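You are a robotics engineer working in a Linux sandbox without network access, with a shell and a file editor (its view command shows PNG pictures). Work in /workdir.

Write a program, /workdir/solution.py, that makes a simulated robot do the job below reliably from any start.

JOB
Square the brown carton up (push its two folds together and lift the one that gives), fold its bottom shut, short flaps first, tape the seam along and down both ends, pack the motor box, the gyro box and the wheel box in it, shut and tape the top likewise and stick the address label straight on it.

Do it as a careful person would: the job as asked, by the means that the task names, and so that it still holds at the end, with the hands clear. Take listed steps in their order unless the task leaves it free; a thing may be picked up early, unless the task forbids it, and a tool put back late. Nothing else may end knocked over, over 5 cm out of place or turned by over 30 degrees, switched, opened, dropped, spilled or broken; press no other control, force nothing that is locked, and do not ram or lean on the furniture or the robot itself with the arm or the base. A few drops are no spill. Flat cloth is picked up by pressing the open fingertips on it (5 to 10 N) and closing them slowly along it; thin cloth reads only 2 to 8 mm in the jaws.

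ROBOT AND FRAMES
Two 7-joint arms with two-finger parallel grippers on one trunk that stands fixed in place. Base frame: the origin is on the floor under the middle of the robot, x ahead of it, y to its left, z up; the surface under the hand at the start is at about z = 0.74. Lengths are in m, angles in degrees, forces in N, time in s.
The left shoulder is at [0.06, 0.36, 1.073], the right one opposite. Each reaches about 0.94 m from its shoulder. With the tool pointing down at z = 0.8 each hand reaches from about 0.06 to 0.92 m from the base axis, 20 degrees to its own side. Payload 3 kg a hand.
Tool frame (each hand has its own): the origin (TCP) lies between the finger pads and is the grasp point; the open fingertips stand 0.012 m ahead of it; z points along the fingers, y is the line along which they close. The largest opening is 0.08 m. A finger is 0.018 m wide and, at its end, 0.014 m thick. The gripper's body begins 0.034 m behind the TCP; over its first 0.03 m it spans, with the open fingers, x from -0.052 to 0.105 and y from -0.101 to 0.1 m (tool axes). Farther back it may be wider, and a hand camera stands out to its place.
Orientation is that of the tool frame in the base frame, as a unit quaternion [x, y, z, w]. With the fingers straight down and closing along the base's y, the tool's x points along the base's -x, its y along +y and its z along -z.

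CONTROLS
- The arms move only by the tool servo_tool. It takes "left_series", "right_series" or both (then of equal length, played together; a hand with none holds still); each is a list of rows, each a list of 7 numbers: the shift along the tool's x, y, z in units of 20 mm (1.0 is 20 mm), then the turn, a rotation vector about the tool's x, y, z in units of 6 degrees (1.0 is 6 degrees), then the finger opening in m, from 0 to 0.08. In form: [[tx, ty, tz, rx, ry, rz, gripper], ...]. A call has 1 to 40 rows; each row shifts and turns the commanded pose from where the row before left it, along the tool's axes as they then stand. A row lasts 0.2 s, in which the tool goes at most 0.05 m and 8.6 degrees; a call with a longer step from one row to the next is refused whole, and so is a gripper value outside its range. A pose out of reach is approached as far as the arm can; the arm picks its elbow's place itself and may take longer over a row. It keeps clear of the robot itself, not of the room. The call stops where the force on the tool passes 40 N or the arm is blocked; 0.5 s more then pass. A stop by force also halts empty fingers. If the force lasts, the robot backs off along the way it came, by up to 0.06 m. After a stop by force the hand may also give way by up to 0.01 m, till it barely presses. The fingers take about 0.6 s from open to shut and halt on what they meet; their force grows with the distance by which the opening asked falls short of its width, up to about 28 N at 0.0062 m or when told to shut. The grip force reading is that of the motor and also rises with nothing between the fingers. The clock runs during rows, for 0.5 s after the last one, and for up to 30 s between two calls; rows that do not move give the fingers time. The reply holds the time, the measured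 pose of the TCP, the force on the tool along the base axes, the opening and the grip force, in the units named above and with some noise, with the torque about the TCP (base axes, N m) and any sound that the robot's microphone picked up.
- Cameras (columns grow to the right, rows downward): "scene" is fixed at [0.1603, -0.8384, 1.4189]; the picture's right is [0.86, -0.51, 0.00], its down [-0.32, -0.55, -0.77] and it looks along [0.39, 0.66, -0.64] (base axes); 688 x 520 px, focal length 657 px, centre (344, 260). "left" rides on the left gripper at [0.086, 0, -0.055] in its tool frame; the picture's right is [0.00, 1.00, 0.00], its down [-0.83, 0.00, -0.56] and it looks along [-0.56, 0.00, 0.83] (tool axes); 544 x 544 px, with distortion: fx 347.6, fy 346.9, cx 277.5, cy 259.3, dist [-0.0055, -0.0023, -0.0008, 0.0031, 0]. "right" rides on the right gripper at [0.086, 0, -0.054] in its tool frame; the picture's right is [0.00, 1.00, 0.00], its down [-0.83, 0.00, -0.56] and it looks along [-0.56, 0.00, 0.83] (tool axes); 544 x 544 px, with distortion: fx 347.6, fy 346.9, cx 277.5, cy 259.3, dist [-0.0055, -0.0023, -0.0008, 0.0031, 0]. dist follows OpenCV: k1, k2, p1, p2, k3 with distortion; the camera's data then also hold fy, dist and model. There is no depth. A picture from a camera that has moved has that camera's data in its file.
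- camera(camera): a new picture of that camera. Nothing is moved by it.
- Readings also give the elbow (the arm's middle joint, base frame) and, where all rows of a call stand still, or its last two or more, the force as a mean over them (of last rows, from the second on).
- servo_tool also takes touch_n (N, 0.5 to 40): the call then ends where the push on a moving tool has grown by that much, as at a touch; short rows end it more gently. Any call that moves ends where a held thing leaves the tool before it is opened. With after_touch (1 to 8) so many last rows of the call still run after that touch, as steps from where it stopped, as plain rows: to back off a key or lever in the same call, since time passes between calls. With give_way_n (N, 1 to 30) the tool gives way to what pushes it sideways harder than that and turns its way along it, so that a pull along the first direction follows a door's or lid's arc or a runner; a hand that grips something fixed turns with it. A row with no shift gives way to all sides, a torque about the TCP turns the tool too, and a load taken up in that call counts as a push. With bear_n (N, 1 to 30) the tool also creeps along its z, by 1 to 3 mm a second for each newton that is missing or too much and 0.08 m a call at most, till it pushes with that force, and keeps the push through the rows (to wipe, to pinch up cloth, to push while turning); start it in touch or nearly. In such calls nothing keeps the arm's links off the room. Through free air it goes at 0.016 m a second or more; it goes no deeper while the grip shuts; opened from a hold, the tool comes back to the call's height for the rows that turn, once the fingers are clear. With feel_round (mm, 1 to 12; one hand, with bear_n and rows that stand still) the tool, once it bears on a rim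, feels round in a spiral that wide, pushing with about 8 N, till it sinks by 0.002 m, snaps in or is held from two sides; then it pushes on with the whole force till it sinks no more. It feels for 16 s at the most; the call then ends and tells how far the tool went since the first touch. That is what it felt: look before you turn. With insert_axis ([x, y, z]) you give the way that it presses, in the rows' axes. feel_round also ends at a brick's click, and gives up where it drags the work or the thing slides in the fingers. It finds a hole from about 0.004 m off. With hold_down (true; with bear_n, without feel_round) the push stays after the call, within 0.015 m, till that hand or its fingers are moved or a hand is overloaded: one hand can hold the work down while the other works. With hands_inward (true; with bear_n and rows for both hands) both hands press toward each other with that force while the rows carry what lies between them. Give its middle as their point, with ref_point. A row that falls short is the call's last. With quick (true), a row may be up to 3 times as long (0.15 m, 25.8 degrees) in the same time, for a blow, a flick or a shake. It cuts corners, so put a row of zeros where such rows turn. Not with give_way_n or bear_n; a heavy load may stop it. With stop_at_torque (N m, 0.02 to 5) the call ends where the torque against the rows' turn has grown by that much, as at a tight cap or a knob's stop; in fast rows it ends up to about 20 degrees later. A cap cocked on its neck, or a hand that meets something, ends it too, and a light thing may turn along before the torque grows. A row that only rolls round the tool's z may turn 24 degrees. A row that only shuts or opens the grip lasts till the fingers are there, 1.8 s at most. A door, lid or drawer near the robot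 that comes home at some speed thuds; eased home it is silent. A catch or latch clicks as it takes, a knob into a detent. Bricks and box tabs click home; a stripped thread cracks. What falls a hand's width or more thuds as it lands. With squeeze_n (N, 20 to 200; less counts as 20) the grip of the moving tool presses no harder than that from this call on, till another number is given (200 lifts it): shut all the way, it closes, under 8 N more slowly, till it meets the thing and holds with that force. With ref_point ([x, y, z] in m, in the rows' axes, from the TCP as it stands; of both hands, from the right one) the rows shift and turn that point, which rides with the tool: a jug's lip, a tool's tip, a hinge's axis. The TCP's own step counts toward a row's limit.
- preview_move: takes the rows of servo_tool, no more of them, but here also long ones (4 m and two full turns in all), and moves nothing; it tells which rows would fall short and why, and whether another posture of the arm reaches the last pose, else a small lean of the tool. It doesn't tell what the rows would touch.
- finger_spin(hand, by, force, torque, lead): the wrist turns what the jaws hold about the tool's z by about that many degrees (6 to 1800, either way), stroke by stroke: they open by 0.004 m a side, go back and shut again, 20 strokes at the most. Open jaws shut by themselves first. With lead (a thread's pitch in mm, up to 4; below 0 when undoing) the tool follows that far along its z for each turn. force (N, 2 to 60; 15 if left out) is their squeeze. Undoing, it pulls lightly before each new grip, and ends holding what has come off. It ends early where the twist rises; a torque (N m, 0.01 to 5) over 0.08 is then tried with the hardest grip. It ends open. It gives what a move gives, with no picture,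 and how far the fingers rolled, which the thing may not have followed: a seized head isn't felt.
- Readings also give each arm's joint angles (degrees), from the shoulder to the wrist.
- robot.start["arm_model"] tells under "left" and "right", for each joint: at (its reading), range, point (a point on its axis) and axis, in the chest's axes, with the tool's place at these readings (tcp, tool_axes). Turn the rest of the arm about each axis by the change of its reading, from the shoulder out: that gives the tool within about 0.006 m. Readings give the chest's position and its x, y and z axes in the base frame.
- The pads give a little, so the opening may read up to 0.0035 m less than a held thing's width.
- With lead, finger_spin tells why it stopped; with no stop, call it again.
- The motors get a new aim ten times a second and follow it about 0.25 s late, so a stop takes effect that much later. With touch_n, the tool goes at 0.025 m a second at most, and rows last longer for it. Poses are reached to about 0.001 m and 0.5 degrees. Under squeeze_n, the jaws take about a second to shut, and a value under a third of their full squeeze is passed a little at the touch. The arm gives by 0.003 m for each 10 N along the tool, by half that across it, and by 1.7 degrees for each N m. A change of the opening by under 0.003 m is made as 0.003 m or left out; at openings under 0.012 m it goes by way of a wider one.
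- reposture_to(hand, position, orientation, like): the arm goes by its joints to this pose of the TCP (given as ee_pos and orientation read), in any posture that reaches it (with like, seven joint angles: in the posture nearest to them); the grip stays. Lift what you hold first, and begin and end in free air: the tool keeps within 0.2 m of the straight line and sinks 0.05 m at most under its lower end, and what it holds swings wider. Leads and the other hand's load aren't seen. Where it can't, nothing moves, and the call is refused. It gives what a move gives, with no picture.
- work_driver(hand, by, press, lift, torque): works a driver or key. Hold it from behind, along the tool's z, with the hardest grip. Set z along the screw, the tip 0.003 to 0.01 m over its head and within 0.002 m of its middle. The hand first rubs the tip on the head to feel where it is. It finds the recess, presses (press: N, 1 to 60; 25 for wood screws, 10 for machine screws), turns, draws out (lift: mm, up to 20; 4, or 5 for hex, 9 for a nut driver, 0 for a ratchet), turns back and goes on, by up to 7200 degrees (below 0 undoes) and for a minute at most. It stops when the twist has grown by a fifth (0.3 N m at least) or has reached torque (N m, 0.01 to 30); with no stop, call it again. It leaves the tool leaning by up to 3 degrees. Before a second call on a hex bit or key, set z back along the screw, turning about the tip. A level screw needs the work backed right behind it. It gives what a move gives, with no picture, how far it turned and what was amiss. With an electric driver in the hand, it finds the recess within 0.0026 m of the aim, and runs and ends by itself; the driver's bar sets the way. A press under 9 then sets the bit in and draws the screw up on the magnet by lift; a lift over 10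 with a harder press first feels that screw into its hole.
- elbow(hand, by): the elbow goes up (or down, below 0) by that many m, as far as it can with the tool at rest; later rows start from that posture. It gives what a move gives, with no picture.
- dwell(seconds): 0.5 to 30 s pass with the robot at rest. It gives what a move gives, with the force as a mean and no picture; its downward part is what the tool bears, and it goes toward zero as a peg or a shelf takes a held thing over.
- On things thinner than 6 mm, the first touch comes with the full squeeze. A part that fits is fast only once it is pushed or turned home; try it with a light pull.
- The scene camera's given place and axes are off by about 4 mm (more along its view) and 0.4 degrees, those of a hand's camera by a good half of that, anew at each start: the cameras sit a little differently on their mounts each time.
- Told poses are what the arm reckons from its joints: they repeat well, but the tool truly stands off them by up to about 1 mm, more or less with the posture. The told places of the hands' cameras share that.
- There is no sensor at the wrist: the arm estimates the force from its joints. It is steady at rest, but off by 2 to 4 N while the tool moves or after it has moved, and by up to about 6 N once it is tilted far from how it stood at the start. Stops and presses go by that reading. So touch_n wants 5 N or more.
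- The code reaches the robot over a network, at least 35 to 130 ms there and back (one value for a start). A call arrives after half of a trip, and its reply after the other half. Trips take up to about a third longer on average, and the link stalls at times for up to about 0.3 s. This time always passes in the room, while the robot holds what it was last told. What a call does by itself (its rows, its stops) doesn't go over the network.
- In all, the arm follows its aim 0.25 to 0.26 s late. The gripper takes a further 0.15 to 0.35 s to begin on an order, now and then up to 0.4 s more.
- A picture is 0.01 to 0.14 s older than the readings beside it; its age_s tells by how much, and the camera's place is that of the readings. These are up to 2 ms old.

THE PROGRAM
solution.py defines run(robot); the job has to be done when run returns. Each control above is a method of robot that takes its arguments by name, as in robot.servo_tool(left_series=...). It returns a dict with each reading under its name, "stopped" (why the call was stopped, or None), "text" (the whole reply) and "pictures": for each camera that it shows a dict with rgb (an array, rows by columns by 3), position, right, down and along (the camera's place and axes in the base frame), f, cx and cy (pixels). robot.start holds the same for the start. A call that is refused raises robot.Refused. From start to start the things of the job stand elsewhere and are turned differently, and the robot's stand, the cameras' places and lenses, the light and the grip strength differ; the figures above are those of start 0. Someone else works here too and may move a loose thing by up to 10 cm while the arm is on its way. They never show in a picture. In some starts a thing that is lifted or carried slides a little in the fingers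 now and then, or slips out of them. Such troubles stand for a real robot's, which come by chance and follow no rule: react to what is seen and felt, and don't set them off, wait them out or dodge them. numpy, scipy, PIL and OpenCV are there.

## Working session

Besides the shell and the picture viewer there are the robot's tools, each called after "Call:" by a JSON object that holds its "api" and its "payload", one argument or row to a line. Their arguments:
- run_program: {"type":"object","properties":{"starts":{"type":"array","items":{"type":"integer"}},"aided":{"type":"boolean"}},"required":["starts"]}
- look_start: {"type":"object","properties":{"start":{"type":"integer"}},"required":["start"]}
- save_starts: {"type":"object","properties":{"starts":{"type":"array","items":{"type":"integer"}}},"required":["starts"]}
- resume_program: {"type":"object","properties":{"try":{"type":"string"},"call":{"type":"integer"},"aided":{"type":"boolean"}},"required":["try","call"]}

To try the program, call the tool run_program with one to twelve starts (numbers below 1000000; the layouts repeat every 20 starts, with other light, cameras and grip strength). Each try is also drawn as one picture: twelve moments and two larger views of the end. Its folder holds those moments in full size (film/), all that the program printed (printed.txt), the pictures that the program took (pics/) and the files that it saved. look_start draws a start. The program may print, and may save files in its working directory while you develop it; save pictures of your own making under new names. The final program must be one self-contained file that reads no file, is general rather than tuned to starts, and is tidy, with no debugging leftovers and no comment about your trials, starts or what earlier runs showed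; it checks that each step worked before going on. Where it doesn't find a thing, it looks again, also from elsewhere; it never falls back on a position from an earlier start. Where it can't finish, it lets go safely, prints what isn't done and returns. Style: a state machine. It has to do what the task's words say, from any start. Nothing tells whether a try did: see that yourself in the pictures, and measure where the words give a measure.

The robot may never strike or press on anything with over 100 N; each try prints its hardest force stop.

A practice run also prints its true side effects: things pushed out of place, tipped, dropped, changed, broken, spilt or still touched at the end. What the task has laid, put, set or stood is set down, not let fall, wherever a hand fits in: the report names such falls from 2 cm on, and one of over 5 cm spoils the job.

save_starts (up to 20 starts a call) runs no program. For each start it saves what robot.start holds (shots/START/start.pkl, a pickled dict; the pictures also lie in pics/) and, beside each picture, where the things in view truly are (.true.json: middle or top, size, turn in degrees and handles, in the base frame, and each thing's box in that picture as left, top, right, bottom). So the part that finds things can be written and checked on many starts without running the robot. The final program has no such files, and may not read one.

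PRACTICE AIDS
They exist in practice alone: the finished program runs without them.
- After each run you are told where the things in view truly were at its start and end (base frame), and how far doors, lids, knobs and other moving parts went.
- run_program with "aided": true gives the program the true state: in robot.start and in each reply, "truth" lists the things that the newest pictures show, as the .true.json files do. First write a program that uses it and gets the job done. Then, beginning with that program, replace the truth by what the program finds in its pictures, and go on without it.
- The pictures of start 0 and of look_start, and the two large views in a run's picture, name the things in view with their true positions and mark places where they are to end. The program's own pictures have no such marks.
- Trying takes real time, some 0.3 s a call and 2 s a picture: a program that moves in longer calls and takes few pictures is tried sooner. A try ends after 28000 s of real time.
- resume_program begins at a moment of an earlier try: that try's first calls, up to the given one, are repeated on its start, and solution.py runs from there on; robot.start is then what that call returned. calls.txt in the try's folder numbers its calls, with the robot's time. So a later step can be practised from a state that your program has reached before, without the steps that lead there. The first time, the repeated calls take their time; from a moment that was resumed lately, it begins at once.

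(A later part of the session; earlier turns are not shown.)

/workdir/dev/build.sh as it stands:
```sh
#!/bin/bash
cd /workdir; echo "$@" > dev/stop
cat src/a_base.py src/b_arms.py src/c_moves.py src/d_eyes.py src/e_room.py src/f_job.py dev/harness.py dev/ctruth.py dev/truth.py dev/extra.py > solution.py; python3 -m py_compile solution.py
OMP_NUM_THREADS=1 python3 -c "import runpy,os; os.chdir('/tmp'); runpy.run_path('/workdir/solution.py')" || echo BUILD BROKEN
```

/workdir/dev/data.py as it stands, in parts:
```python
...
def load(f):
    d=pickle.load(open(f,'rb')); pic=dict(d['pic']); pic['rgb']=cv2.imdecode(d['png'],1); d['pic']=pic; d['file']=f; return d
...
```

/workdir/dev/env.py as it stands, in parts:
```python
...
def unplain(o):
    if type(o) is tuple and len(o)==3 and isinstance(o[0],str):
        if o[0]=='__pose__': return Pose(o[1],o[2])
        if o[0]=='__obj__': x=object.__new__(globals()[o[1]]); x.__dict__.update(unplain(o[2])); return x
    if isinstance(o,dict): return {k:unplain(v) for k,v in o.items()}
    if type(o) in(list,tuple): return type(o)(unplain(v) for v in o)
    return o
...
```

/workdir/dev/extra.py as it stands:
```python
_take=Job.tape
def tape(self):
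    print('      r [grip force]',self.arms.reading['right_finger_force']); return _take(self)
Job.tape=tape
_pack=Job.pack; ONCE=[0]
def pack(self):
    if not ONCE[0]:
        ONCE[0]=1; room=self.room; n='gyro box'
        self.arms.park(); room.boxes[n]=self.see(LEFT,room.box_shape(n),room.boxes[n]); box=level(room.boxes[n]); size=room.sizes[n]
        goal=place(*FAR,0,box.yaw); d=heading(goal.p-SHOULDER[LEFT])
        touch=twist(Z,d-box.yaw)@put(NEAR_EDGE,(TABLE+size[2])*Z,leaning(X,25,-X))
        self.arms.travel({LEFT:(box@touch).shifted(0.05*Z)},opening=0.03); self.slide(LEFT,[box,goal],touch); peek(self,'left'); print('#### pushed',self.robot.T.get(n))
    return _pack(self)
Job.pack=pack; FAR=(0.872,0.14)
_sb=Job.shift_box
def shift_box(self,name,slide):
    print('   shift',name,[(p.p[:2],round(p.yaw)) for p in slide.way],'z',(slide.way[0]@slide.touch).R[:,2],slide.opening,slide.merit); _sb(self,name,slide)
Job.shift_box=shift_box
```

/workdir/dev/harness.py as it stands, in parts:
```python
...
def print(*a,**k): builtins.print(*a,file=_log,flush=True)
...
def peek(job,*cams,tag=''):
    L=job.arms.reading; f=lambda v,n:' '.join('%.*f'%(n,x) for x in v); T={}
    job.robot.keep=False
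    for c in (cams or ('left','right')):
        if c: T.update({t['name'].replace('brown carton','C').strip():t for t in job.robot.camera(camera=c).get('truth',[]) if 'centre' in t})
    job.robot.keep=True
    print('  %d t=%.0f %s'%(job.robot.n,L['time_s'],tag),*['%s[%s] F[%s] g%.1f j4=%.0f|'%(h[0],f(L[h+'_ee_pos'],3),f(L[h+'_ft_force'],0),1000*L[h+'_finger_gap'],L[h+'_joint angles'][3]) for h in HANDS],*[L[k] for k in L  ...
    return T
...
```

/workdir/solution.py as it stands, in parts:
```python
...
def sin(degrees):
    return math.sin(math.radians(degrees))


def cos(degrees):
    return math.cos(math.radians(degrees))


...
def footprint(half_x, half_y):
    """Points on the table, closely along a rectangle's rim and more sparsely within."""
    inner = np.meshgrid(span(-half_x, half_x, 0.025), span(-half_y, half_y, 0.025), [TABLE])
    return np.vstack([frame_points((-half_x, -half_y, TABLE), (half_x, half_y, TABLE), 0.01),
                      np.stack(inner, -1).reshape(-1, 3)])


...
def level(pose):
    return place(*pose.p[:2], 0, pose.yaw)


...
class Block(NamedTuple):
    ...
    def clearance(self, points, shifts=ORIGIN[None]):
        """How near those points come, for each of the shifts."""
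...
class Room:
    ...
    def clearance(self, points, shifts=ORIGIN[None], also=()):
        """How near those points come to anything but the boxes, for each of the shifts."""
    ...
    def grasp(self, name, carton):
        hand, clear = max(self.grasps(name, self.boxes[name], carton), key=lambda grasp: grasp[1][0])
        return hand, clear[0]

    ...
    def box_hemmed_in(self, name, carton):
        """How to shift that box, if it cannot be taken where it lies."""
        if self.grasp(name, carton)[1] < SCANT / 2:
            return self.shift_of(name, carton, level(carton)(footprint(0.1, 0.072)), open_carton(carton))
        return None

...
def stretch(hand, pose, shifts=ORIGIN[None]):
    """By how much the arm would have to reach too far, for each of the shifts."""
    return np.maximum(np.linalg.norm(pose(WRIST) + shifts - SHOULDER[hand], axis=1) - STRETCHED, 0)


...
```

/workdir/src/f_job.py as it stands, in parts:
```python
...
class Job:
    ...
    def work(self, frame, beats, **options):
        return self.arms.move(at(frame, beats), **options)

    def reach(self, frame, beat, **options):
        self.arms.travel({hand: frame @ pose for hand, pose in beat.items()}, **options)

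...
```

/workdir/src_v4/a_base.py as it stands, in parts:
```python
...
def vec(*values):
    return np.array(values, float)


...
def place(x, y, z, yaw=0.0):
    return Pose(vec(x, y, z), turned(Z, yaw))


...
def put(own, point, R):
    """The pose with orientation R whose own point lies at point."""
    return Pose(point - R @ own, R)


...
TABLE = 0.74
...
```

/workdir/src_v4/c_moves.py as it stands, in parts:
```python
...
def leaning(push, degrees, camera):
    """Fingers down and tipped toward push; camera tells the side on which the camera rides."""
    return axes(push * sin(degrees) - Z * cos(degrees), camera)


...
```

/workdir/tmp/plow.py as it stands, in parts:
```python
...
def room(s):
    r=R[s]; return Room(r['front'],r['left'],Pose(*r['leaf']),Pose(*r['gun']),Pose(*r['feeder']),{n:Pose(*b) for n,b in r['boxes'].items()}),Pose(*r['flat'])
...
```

Call:
{"api": "resume_program", "payload": {
  "try": "153_start344",
  "call": 267,
  "aided": true
}}

```text
start 344: the program ran to its end; ended at 769 s after 118 calls; force stops 3, the hardest at 40 N; side effects: none; picture: runs/157_start344/film.png
truly, at the start (base frame, m): brown carton middle [0.567, -0.225, 0.742], turned 3.0 degrees; motor box middle [0.533, 0.113, 0.758], turned 100.0 degrees; brown carton inside top [0.569, -0.263, 0.811], turned 3.0 degrees; gyro box middle [0.774, 0.15, 0.753], turned 80.0 degrees; wheel box middle [0.549, -0.043, 0.755], turned -82.0 degrees; address label middle [0.743, 0.023, 0.815], turned -113.0 degrees; brown carton left bottom flap middle [0.543, -0.301, 0.748], turned to 0.0 degrees (shut 90.0, open 0.0); brown carton front bottom flap middle [0.571, -0.304, 0.742], turned to 0.0 degrees (shut 90.0, open 0.0); brown carton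 left wall middle [0.539, -0.226, 0.748], turned to 2.0 degrees (shut 90.0, open 0.0); red tape gun middle [0.668, -0.449, 0.769], turned 16.0 degrees; brown carton back bottom flap middle [0.706, -0.297, 0.75], turned to 0.0 degrees (shut 90.0, open 0.0); brown carton left top flap middle [0.535, -0.151, 0.748], turned to 0.0 degrees (shut 90.0, open 0.0); brown carton front top flap middle [0.563, -0.146, 0.742], turned to 0.0 degrees (shut 90.0, open 0.0); brown carton back wall middle [0.702, -0.218, 0.75], turned to 178.0 degrees (shut 90.0, open 0.0); new propeller middle [0.599, -0.61, 0.765], turned 0.0 degrees; label feeder middle [0.778, 0.008, 0.777], turned -113.0 degrees
truly, at the end (base frame, m): brown carton middle [0.534, -0.102, 0.786], turned 12.0 degrees; motor box middle [0.516, -0.182, 0.765], turned 13.0 degrees; brown carton inside top [0.549, -0.169, 0.748], turned 12.0 degrees; gyro box middle [0.511, -0.18, 0.796], turned 12.0 degrees; wheel box middle [0.596, -0.164, 0.762], turned 12.0 degrees; address label middle [0.746, 0.023, 0.815], turned -114.0 degrees; brown carton right top flap middle [0.646, -0.148, 0.862], turned to 0.0 degrees (shut 90.0, open 0.0); brown carton back top flap middle [0.575, -0.261, 0.854], turned to -47.8 degrees (shut 90.0, open 0.0); brown carton front top flap middle [0.529, -0.077, 0.854], turned to -47.9 degrees (shut 90.0, open 0.0); brown carton right wall middle [0.647, -0.149, 0.786], turned to 87.1 degrees (shut 90.0, open 0.0); brown carton back wall middle [0.569, -0.236, 0.786], turned to 92.9 degrees (shut 90.0, open 0.0); brown carton right bottom flap middle [0.613, -0.157, 0.746], turned to 89.9 degrees (shut 90.0, open 0.0); brown carton left wall middle [0.457, -0.189, 0.786], turned to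 87.1 degrees (shut 90.0, open 0.0); brown carton back bottom flap middle [0.562, -0.202, 0.742], turned to 90.0 degrees (shut 90.0, open 0.0); brown carton front bottom flap middle [0.541, -0.135, 0.742], turned to 90.3 degrees (shut 90.0, open 0.0); brown carton left bottom flap middle [0.49, -0.18, 0.746], turned to 89.9 degrees (shut 90.0, open 0.0)
truly, parts that move: brown carton left bottom flap turns from 90 (shut) to 0 (open) degrees: 0 at the start, 0 to 154.8 on the way, 89.9 at the end; brown carton front bottom flap turns from 90 (shut) to 0 (open) degrees: 0 at the start, 0 to 90.4 on the way, 90.3 at the end; brown carton left wall turns from 90 (shut) to 0 (open) degrees: 2 at the start, 2 to 133.6 on the way, 87.1 at the end; brown carton back bottom flap turns from 90 (shut) to 0 (open) degrees: 0 at the start, -1.6 to 90.4 on the way, 90 at the end; brown carton left top flap turns from 90 (shut) to 0 (open) degrees: 0 at the start, 0 to 0 on the way, -0 at the end; brown carton front top flap turns from 90 (shut) to 0 (open) degrees: 0 at the start, -84.1 to 0.9 on the way, -47.9 at the end; brown carton back wall turns from 90 (shut) to 0 (open) degrees: 178 at the start, 46.4 to 178 on the way, 92.9 at the end; brown carton back top flap turns from 90 (shut) to 0 (open) degrees: 0 at the start, -84 to 2.1 on the way, -47.8 at the end
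```

```bash
cd /workdir && cat runs/157_start344/log.txt | cut -c1-220 | grep -v "votes\|not found q"
```

```text
dt 0.0 [ 0.     -0.0001  0.      0.0003 -0.0001  0.    ]
resumed /workdir/runs/153_start344/ck_267_pack.pkl
   272 gyro box at 0.773 0.149 78 err  -0.7   0.6  -2.1 q0.80
   STOP 276 stopped in row 3 (left hand): the force on the tool passed its limit at 40 N (the readings are from after the stop); the commanded pose is now the measured one
   STOP 277 stopped in row 5 (left hand): the force on the tool passed its limit at 40 N (the readings are from after the stop); the commanded pose is now the measured one
   STOP 278 stopped in row 6 (left hand): the force on the tool passed its limit at 40 N (the readings are from after the stop); the commanded pose is now the measured one
pack: a move was stopped in row 6 (left hand): the force on the tool passed its limit at 40 N
  281 t=596  l[0.789 0.145 0.785] F[-1 -2 -2] g29.5 j4=92| r[0.440 -0.520 1.079] F[-2 -1 -0] g80.0 j4=142|  btf=-47.8 fbf=90.3 ftf=-47.9 rbf=90 rw=87.1 | C [0.534, -0.102, 0.786] yaw 12.0 tilt 90
      l [12 53  4 92 -4  9  1] elbow [0.35 0.29 1.2 ]
      r [-14 -24  -8 142  -4  62 -20] elbow [ 0.   -0.36  1.4 ]
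== pack call 282 t=598
   287 carton at 0.553 -0.170 12 flaps 0 -2 -49 -47 (0 -0 -48 -48) err   0.9  -1.3   0.2 sh 87.1 q0.84
   292 gyro box at 0.775 0.152 79 err  -0.2   0.2  -2.0 q0.80
   295 gyro box at 0.775 0.151 81 err  -0.9   0.2  -0.4 q0.97
   in hand gyro box [ 1.   0.  -1.5] 1.8 q0.65 true [ 0.9  0.1 -0.4] tilt 0
== pack call 307 t=645
   312 carton at 0.553 -0.170 12 flaps 0 -2 -49 -47 (0 -0 -48 -48) err   0.8  -1.3   0.3 sh 87.1 q0.80
   317 wheel box at 0.626 0.065 114 err  -1.0  -1.2  -0.0 q0.93
   320 wheel box at 0.627 0.064 113 err   0.2  -0.8  -0.7 q1.00
   STOP 323 stopped in row 13 (left hand): the held thing left the tool; the commanded pose is now the measured one
   SOUND 323 ['thud']
pack: a thing has slipped out of the fingers
  327 t=675  l[0.613 0.030 0.960] F[2 -1 0] g0.0 j4=104| r[0.440 -0.520 1.080] F[-1 -1 0] g80.0 j4=142|  bbf=90 btf=-47.8 fbf=90.3 ftf=-47.9 lw=87.1 rbf=90 | C [0.534, -0.102, 0.786] yaw 12.0 tilt 90
      l [ 20  24  12 104  -6  53 -17] elbow [0.24 0.28 1.33]
      r [-13 -24  -9 142  -4  62 -20] elbow [ 0.   -0.36  1.4 ]
== find_box call 328 t=677
   333 carton at 0.553 -0.170 12 flaps 0 -2 -49 -47 (0 -0 -48 -48) err   0.7  -1.3   0.3 sh 87.1 q0.80
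   350 carton at 0.553 -0.171 12 flaps 2 0 -51 -47 (0 -0 -48 -48) err   0.5  -2.4   0.3 sh 87.1 q0.66
   FOUND 2 [0.6212 0.0354 0.755 ] 125 true [0.622, 0.035, 0.755] -55.0 0
== pack call 361 t=724
   366 carton at 0.553 -0.170 12 flaps 0 -2 -49 -47 (0 -0 -48 -48) err   0.9  -1.3   0.3 sh 87.1 q0.80
   370 wheel box at 0.621 0.036 125 err  -1.3  -0.3  -0.2 q0.94
   373 wheel box at 0.622 0.035 125 err   0.4  -0.2  -0.5 q1.00
   in hand wheel box [-0.9  0.   0.2] 0.2 q0.62 true [0.2 0.1 0.2] tilt 0
== fold_short_flaps call 385 t=769
end 385 769.2 not done: ['fold the top shut', 'tape the top', 'stick the label on']
```

```bash
cd /workdir && python3 - <<'P'
s=open('dev/extra.py').read()
a=s.index("        goal=place(*FAR"); b=s.index("peek(self,'left'); print('#### pushed'")
s=s[:a]+"""        fr=place(*box.p[:2],TABLE,box.yaw-90); tip=lambda x,z: put(0.012*Z,vec(x,0,z),leaning(X,25,-X))
        self.reach(fr,{LEFT:tip(-0.04,0.07)},opening=0.025); self.work(fr,[{LEFT:tip(-0.04,0.012)}],step=0.01); self.work(fr,[{LEFT:tip(0.074,0.012)}],step=0.005); self.work(fr,[{LEFT:tip(0.05,0.05)}]); """+s[b:]
open('dev/extra.py','w').write(s)
P
bash dev/build.sh fold_short_flaps find_box
```

```text
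(no output)
```

Call:
{"api": "resume_program", "payload": {
  "try": "153_start344",
  "call": 267,
  "aided": true
}}

```text
start 344: the program ran to its end; ended at 630 s after 27 calls; force stops 0; side effects: none; picture: runs/158_start344/film.png
truly, at the start (base frame, m): brown carton middle [0.567, -0.225, 0.742], turned 3.0 degrees; motor box middle [0.533, 0.113, 0.758], turned 100.0 degrees; brown carton inside top [0.569, -0.263, 0.811], turned 3.0 degrees; gyro box middle [0.774, 0.15, 0.753], turned 80.0 degrees; wheel box middle [0.549, -0.043, 0.755], turned -82.0 degrees; address label middle [0.743, 0.023, 0.815], turned -113.0 degrees; brown carton left bottom flap middle [0.543, -0.301, 0.748], turned to 0.0 degrees (shut 90.0, open 0.0); brown carton front bottom flap middle [0.571, -0.304, 0.742], turned to 0.0 degrees (shut 90.0, open 0.0); brown carton left wall middle [0.539, -0.226, 0.748], turned to 2.0 degrees (shut 90.0, open 0.0); red tape gun middle [0.668, -0.449, 0.769], turned 16.0 degrees; brown carton back bottom flap middle [0.706, -0.297, 0.75], turned to 0.0 degrees (shut 90.0, open 0.0); brown carton left top flap middle [0.535, -0.151, 0.748], turned to 0.0 degrees (shut 90.0, open 0.0); brown carton front top flap middle [0.563, -0.146, 0.742], turned to 0.0 degrees (shut 90.0, open 0.0); brown carton back wall middle [0.702, -0.218, 0.75], turned to 178.0 degrees (shut 90.0, open 0.0); new propeller middle [0.599, -0.61, 0.765], turned 0.0 degrees; label feeder middle [0.778, 0.008, 0.777], turned -113.0 degrees
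truly, at the end (base frame, m): brown carton middle [0.534, -0.102, 0.786], turned 12.0 degrees; motor box middle [0.516, -0.182, 0.765], turned 13.0 degrees; brown carton inside top [0.549, -0.17, 0.748], turned 12.0 degrees; gyro box middle [0.872, 0.128, 0.753], turned 77.0 degrees; wheel box middle [0.628, 0.065, 0.755], turned -66.0 degrees; address label middle [0.806, 0.011, 0.815], turned -136.0 degrees; label feeder middle [0.832, -0.016, 0.777], turned -136.0 degrees; new propeller middle [0.599, -0.61, 0.765], turned 0.0 degrees; brown carton back top flap middle [0.575, -0.261, 0.854], turned to -47.8 degrees (shut 90.0, open 0.0); thick washer middle [0.504, -0.702, 0.751], turned 90.0 degrees; brown carton right top flap middle [0.647, -0.149, 0.862], turned to 0.0 degrees (shut 90.0, open 0.0); brown carton left top flap middle [0.457, -0.189, 0.862], turned to -0.0 degrees (shut 90.0, open 0.0); red tape gun middle [0.664, -0.449, 0.769], turned 16.0 degrees; knurled nut middle [0.504, -0.754, 0.753], turned 90.0 degrees; brown carton front top flap middle [0.529, -0.077, 0.854], turned to -47.9 degrees (shut 90.0, open 0.0); brown carton back wall middle [0.57, -0.236, 0.786], turned to 92.9 degrees (shut 90.0, open 0.0)
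truly, parts that move: brown carton left bottom flap turns from 90 (shut) to 0 (open) degrees: 0 at the start, 0 to 90 on the way, 90 at the end; brown carton front bottom flap turns from 90 (shut) to 0 (open) degrees: 0 at the start, 0 to 90.3 on the way, 90.3 at the end; brown carton left wall turns from 90 (shut) to 0 (open) degrees: 2 at the start, 2 to 87.1 on the way, 87.1 at the end; brown carton back bottom flap turns from 90 (shut) to 0 (open) degrees: 0 at the start, 0 to 90 on the way, 90 at the end; brown carton left top flap turns from 90 (shut) to 0 (open) degrees: 0 at the start, 0 to 0 on the way, -0 at the end; brown carton front top flap turns from 90 (shut) to 0 (open) degrees: 0 at the start, -47.9 to 0 on the way, -47.9 at the end; brown carton back wall turns from 90 (shut) to 0 (open) degrees: 178 at the start, 92.9 to 178 on the way, 92.9 at the end; brown carton back top flap turns from 90 (shut) to 0 (open) degrees: -47.8 at the start, -47.8 to -47.8 on the way, -47.8 at the end
```

```bash
cd /workdir && cat runs/158_start344/log.txt | cut -c1-220 | grep -v "votes\|not found q"
```

```text
dt 0.0 [ 0.     -0.0001  0.      0.0003 -0.0001  0.    ]
resumed /workdir/runs/153_start344/ck_267_pack.pkl
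   272 gyro box at 0.773 0.149 78 err  -0.6   0.6  -2.2 q0.79
  277 t=598  l[0.817 0.140 0.800] F[-1 -4 -1] g24.5 j4=84| r[0.440 -0.520 1.080] F[-1 -2 1] g80.0 j4=142|  btf=-47.8 fbf=90.3 rbf=90 rw=87.1 | C [0.534, -0.102, 0.786] yaw 12.0 tilt 90
#### pushed {'name': 'gyro box', 'centre': [0.774, 0.15, 0.753], 'size': [0.06, 0.042, 0.026], 'yaw': 80.0, 'tilt': 0, 'foot_top_z': [0.74, 0.766]}
   282 carton at 0.553 -0.170 12 flaps 0 -4 -49 -47 (0 -0 -48 -48) err   0.7  -1.4   0.3 sh 87.1 q0.84
   287 gyro box at 0.872 0.127 78 err  -0.7  -0.3   0.8 q0.79
   NOTE 288 ['left hand out of reach, approached as far as the arm can: row 10 (row 10: the arm is stretched; short by 0.01 m and 5.0 degrees)']
   NOTE 290 ['left hand out of reach, approached as far as the arm can: row 14 (row 14: the arm is stretched; short by 0.027 m and 6.0 degrees)']
pack: the left hand fell short
  293 t=629  l[0.817 0.155 1.044] F[2 -2 -1] g62.0 j4=28| r[0.440 -0.520 1.080] F[-1 -1 0] g80.0 j4=142|  btf=-47.8 ftf=-47.9 rw=87.1 | C [0.534, -0.102, 0.786] yaw 12.0 tilt 90
      l [ 14  60   4  28  -3  92 -73] elbow [0.36 0.28 1.16]
      r [-14 -24  -8 142  -4  62 -20] elbow [ 0.   -0.36  1.4 ]
== find_box call 294 t=630
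end 294 630.4 not done: ['pack the gyro box', 'pack the wheel box', 'fold the top shut', 'tape the top', 'stick the label on']
```

```bash
cd /workdir && cat dev/env.py | head -20; cat > tmp/far.py <<'P'
import runpy,os,pickle,time,sys
os.chdir('/tmp'); G=runpy.run_path('/workdir/solution.py'); globals().update({k:v for k,v in G.items() if k!='print'})
c=pickle.load(open('/workdir/runs/153_start344/ck_267_pack.pkl','rb')); J=unplain(c['job']); room=J['room']; carton=J['carton']
print('feeder',room.feeder.p,room.feeder.yaw,'leaflet',room.leaflet.p,room.leaflet.yaw,'left',room.left)
for a in range(-90,91,30):
  for r in (0.06,0.1):
    x,y=0.774+r*cos(a),0.15+r*sin(a); room.boxes['gyro box']=place(x,y,0.753,80)
    if room.clearance(level(room.boxes['gyro box'])(footprint(0.03,0.021)))[0]<0: continue
    g=room.grasp('gyro box',carton); s=room.box_hemmed_in('gyro box',carton)
    print('%.3f %.3f'%(x,y),'grasp %.3f stretch %.3f'%(g[1],stretch(LEFT,g[0])[0]),s and ('goal',s.way[-1].p[:2],round(s.way[-1].yaw),'z',np.round((s.way[0]@s.touch).R[:,2],2),'stretch %.3f'%stretch(LEFT,s.way[0]@s.touch)[0],'merit %.3f'%s.merit))
P
OMP_NUM_THREADS=1 python3 tmp/far.py
```

```text
import sys,glob,os; sys.path.insert(0,'/workdir/dev')
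exec(''.join(open('/workdir/src/'+f).read() for f in ('a_base.py','b_arms.py','c_moves.py','d_eyes.py','e_room.py')))
from data import load,sheet
from lay import truth
exec(open('/workdir/dev/scene.py').read())
np.set_printoptions(suppress=True,precision=3,linewidth=200)
def files(s,pat='survey'): return sorted(glob.glob('/workdir/runs/04[678]_start%d/data/*%s*.pkl'%(20+s,pat)))
def view(d):
    if isinstance(d,str): d=load(d)
    p=d['pic']; H=Pose(*d['hand']) if 'hand' in d else Pose(vec(*p['position']),np.column_stack([p[a] for a in('right','down','along')]))@CAMERA.inverse()
    v=View(p,H,d.get('gap',0.08),d.get('white')); v.rgb=p['rgb']; v.T=d['T']; v.cam=d['cam']; return v
def views(s,pat='survey'):
    E={h:find_mount_error([view(f) for f in files(s)+files(s,'near') if f.endswith(h+'.pkl')]) for h in HANDS}
    return [v.correct(E[v.cam]) for v in [view(f) for f in files(s,pat) if 'scene' not in f]]
exec(open('/workdir/dev/ctruth.py').read())
def overlay(v,parts):
    im=v.rgb.astype(np.uint8).copy()
    for p in parts: cv2.polylines(im,[cv2.convexHull(v.pixels(p).astype(np.int32))],True,(0,255,0),1)
    return im
def rviews(run,n):
feeder [0.7767 0.0067 0.815 ] -23.11021253512035 leaflet [ 0.8797 -0.1823  0.74  ] 2.0999999999999837 left 0.21499999999999986
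0.804 0.098 grasp -0.036 stretch 0.030 ('goal', array([0.774, 0.148]), 80, 'z', array([-0.2 , -0.24, -0.95]), 'stretch 0.058', 'merit -0.206')
0.826 0.120 grasp -0.069 stretch 0.044 None
0.834 0.150 grasp -0.076 stretch 0.044 ('goal', array([0.774, 0.16 ]), 95, 'z', array([ 0.29,  0.11, -0.95]), 'stretch 0.000', 'merit 0.017')
0.826 0.180 grasp -0.056 stretch 0.030 ('goal', array([0.766, 0.16 ]), 80, 'z', array([ 0.24, -0.2 , -0.95]), 'stretch 0.000', 'merit 0.033')
0.804 0.202 grasp -0.012 stretch 0.004 ('goal', array([0.774, 0.162]), 80, 'z', array([ 0.24, -0.2 , -0.95]), 'stretch 0.000', 'merit 0.037')
0.824 0.237 grasp -0.040 stretch 0.017 ('goal', array([0.754 , 0.1566]), 110, 'z', array([ 0.29,  0.11, -0.95]), 'stretch 0.000', 'merit 0.033')
0.774 0.210 grasp 0.018 stretch 0.000 None
0.774 0.250 grasp 0.019 stretch 0.000 None
```

```bash
cd /workdir && grep -n "LEAFLET" src/*.py; grep -n "def find_leaflet" -A24 src/d_eyes.py; grep -n "def find_table" -A22 src/d_eyes.py; python3 - <<'P'
import glob,json,pickle,numpy as np
for s in range(20):
    T={}
    for f in glob.glob('/workdir/shots/%d/**/*.true.json'%s,recursive=True):
        j=json.load(open(f)); j=j if isinstance(j,list) else j.get('things',j)
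        for t in j:
            if isinstance(t,dict) and 'centre' in t: T[t['name']]=t
    ck=[f for f in sorted(glob.glob('/workdir/runs/1[3-5]*_start*/ck_*_make_room.pkl')) if int(f.split('start')[1].split('/')[0])%20==s]
    est=[]
    for f in ck[-40:]:
        r=pickle.load(open(f,'rb'))['job']['room'][2]; e=tuple(np.round(r['leaflet'][1][:2],3).tolist())+(round(r['left'],2),)
        if e not in est: est.append(e)
    t=T.get('carton leaflet'); print(s,t and (t['centre'],t['size'],t['yaw']),est[-3:])
P
```

```text
src/a_base.py:152:LEAFLET_LEAN, LEAFLET_TOP = 29.5, TABLE + 0.265
src/e_room.py:117:        facing = self.leaflet.R @ vec(-cos(LEAFLET_LEAN), 0, sin(LEAFLET_LEAN))
src/e_room.py:118:        ahead = ((points[points[:, 2] < LEAFLET_TOP + ENOUGH] - self.leaflet.p) @ facing).min(initial=1) + shifts @ facing
310:def find_leaflet(views, front):
311-    """The line of shadow at the foot of the leaflet that stands behind the work; its x runs across that line."""
312-    xs, ys = np.arange(0.36, 0.6, 0.002), np.arange(-0.12, 0.12, 0.008)
313-    frames, strength = [place(front, -0.2, TABLE, yaw) for yaw in np.arange(-14, 14.1, 0.7)], []
314-    for frame in frames:
315-        bright = np.array([view.sample(view.bright, frame(plane(xs, ys))) for view in views])
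316-        beside = np.minimum(np.roll(bright, 9, 1), np.roll(bright, -3, 1))
317-        strength.append(np.median(mean_seen(np.clip(beside - bright, 0, 0.2) * (beside > -0.5)), 1))
318-    strength = np.array(strength)[:, 9:-3]
319-    strong = np.flatnonzero(strength.max(0) > max(0.03, 0.6 * strength.max()))
320-    if not strong.size:
321-        raise Unseen("leaflet")
322-    nearest = strength[:, :strong[0] + 6]
323-    row, column = np.unravel_index(nearest.argmax(), nearest.shape)
324-    return frames[row] @ place(xs[9 + column], 0, 0)
325-
326-
327-def find_label(views, feeder):
328-    """The label's pose, also if it lies askew on the feeder."""
329-    def model(x, y, yaw, *label):
330-        return placed(place(x, y, FEEDER.height, yaw), feeder_layers(label_pose(*label)))
331-
332-    def label_pose(along, across, skew):
333-        return place(along, across, 0, skew) @ LABEL_ON_FEEDER
334-
296:def find_table(views):
297-    """The x of the table's front edge and the y of its left edge."""
298-    def edge(values, profile):
299-        rise = cv2.filter2D(profile, -1, np.sign(np.arange(-3.0, 4))[:, None], borderType=cv2.BORDER_REPLICATE)
300-        if rise.max() < 1:
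301-            raise Unseen("table's edge")
302-        return values[rise.argmax()]
303-
304-    image = lambda xs, ys: mean_seen(mosaic(views, lambda view: (view.votes("white") + 1) / 2, xs, ys, TABLE))
305-    xs, ys = np.arange(0.2, 0.55, 0.003), np.arange(0.38, 0, -0.003)
306-    front = edge(xs, np.percentile(image(xs, np.arange(-0.45, 0.1, 0.01)), 80, axis=1))
307-    return front, edge(ys, np.percentile(image(front + np.arange(0.01, 0.15, 0.005), ys), 70, axis=0))
308-
309-
310-def find_leaflet(views, front):
311-    """The line of shadow at the foot of the leaflet that stands behind the work; its x runs across that line."""
312-    xs, ys = np.arange(0.36, 0.6, 0.002), np.arange(-0.12, 0.12, 0.008)
313-    frames, strength = [place(front, -0.2, TABLE, yaw) for yaw in np.arange(-14, 14.1, 0.7)], []
314-    for frame in frames:
315-        bright = np.array([view.sample(view.bright, frame(plane(xs, ys))) for view in views])
316-        beside = np.minimum(np.roll(bright, 9, 1), np.roll(bright, -3, 1))
317-        strength.append(np.median(mean_seen(np.clip(beside - bright, 0, 0.2) * (beside > -0.5)), 1))
318-    strength = np.array(strength)[:, 9:-3]
0 None [(0.724, -0.188, np.float64(0.12)), (0.723, -0.188, np.float64(0.12)), (0.724, -0.183, np.float64(0.11))]
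1 None [(0.736, -0.2, np.float64(0.12)), (0.733, -0.194, np.float64(0.12)), (0.733, -0.2, np.float64(0.12))]
2 None [(0.831, -0.212, np.float64(0.27)), (0.831, -0.206, np.float64(0.27))]
3 None [(0.698, -0.161, np.float64(0.17)), (0.695, -0.161, np.float64(0.16)), (0.696, -0.162, np.float64(0.16))]
4 None [(0.878, -0.194, np.float64(0.21)), (0.877, -0.2, np.float64(0.22)), (0.88, -0.182, np.float64(0.21))]
5 ([0.918, -0.16, 0.873], [0.42, 0.193, 0.265], -90.0) [(0.821, -0.2, np.float64(0.27)), (0.821, -0.194, np.float64(0.27))]
6 None [(0.776, -0.2, np.float64(0.27)), (0.779, -0.206, np.float64(0.26))]
7 None [(0.756, -0.183, np.float64(0.26))]
8 None [(0.828, -0.224, np.float64(0.16)), (0.825, -0.229, np.float64(0.16)), (0.829, -0.229, np.float64(0.16))]
9 ([0.809, -0.067, 0.873], [0.42, 0.193, 0.265], -90.0) [(0.712, -0.2, np.float64(0.31)), (0.711, -0.194, np.float64(0.31))]
10 ([0.779, -0.232, 0.873], [0.42, 0.193, 0.265], -90.0) [(0.682, -0.2, np.float64(0.22)), (0.686, -0.195, np.float64(0.21)), (0.683, -0.221, np.float64(0.21))]
11 None [(0.719, -0.194, np.float64(0.22)), (0.72, -0.194, np.float64(0.21))]
12 ([0.875, -0.258, 0.873], [0.42, 0.193, 0.265], -91.0) [(0.781, -0.212, np.float64(0.21)), (0.781, -0.206, np.float64(0.21)), (0.778, -0.212, np.float64(0.21))]
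13 None [(0.709, -0.217, np.float64(0.16)), (0.712, -0.217, np.float64(0.17)), (0.71, -0.206, np.float64(0.16))]
14 ([0.79, -0.147, 0.873], [0.42, 0.193, 0.265], -86.0) [(0.695, -0.167, np.float64(0.32)), (0.695, -0.167, np.float64(0.31)), (0.692, -0.173, np.float64(0.32))]
15 ([0.786, -0.199, 0.873], [0.42, 0.193, 0.265], -81.0) [(0.677, -0.131, np.float64(0.26)), (0.68, -0.152, np.float64(0.26)), (0.677, -0.131, np.float64(0.27))]
16 None [(0.75, -0.206, np.float64(0.27)), (0.751, -0.2, np.float64(0.27)), (0.75, -0.2, np.float64(0.27))]
17 None [(0.815, -0.211, np.float64(0.16)), (0.815, -0.211, np.float64(0.17)), (0.818, -0.217, np.float64(0.16))]
18 None [(0.787, -0.206, np.float64(0.16)), (0.786, -0.2, np.float64(0.16))]
19 None [(0.773, -0.159, np.float64(0.27)), (0.772, -0.159, np.float64(0.26))]
```

```bash
cd /workdir; ls; ls dev src versions; cat dev/extra.py; cat dev/hint; wc -l src/*.py
```

```text
__pycache__
dev
pics
runs
shots
solution.py
src
src_old1
src_old_064
src_old_104
src_old_106
src_old_114
src_old_118
src_old_131
src_old_136
src_old_137
src_v3
src_v4
src_v4a
start0
tmp
versions
dev:
base1.py
benches.py
bias
brief.py
build.sh
ctruth.py
data.py
drops.sh
dry.py
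e1.py
e10.py
e11.py
e12.py
e13.py
e14.py
e15.py
e16.py
e2.py
e3.py
e4.py
e5.py
e6.py
e7.py
e8.py
e9.py
ends.py
env.py
extra.py
extra_drop.py
extra_plain.py
extra_roller.py
extra_square.py
extra_std.py
final.sh
from.sh
harness.py
hint
inside.py
kin.py
last.sh
lay.py
lib0.py
logs.sh
maps.py
mode
mont.py
pics.py
scene.py
seed
show.py
stop
sub.py
tails.sh
track.py
truth.py
vis.py
wrists.py
x1.py
x2.py
x3.py
x4.py
x5.py

src:
a_base.py
b_arms.py
c_moves.py
d_eyes.py
e_room.py
f_job.py

versions:
v1_run136.py
v2_run137.py
v3_candidate.py
v3_run142_143.py
v4_run152.py
_take=Job.tape
def tape(self):
    print('      r [grip force]',self.arms.reading['right_finger_force']); return _take(self)
Job.tape=tape
_pack=Job.pack; ONCE=[0]
def pack(self):
    if not ONCE[0]:
        ONCE[0]=1; room=self.room; n='gyro box'
        self.arms.park(); room.boxes[n]=self.see(LEFT,room.box_shape(n),room.boxes[n]); box=level(room.boxes[n]); size=room.sizes[n]
        fr=place(*box.p[:2],TABLE,box.yaw-90); tip=lambda x,z: put(0.012*Z,vec(x,0,z),leaning(X,25,-X))
        self.reach(fr,{LEFT:tip(-0.04,0.07)},opening=0.025); self.work(fr,[{LEFT:tip(-0.04,0.012)}],step=0.01); self.work(fr,[{LEFT:tip(0.074,0.012)}],step=0.005); self.work(fr,[{LEFT:tip(0.05,0.05)}]); peek(self,'left'); print('#### pushed',self.robot.T.get(n))
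    return _pack(self)
Job.pack=pack; FAR=(0.872,0.14)
_sb=Job.shift_box
def shift_box(self,name,slide):
    print('   shift',name,[(p.p[:2],round(p.yaw)) for p in slide.way],'z',(slide.way[0]@slide.touch).R[:,2],slide.opening,slide.merit); _sb(self,name,slide)
Job.shift_box=shift_box
153_start344/ck_267_pack.pkl
   180 src/a_base.py
   242 src/b_arms.py
   265 src/c_moves.py
   447 src/d_eyes.py
   350 src/e_room.py
   755 src/f_job.py
  2239 total
```

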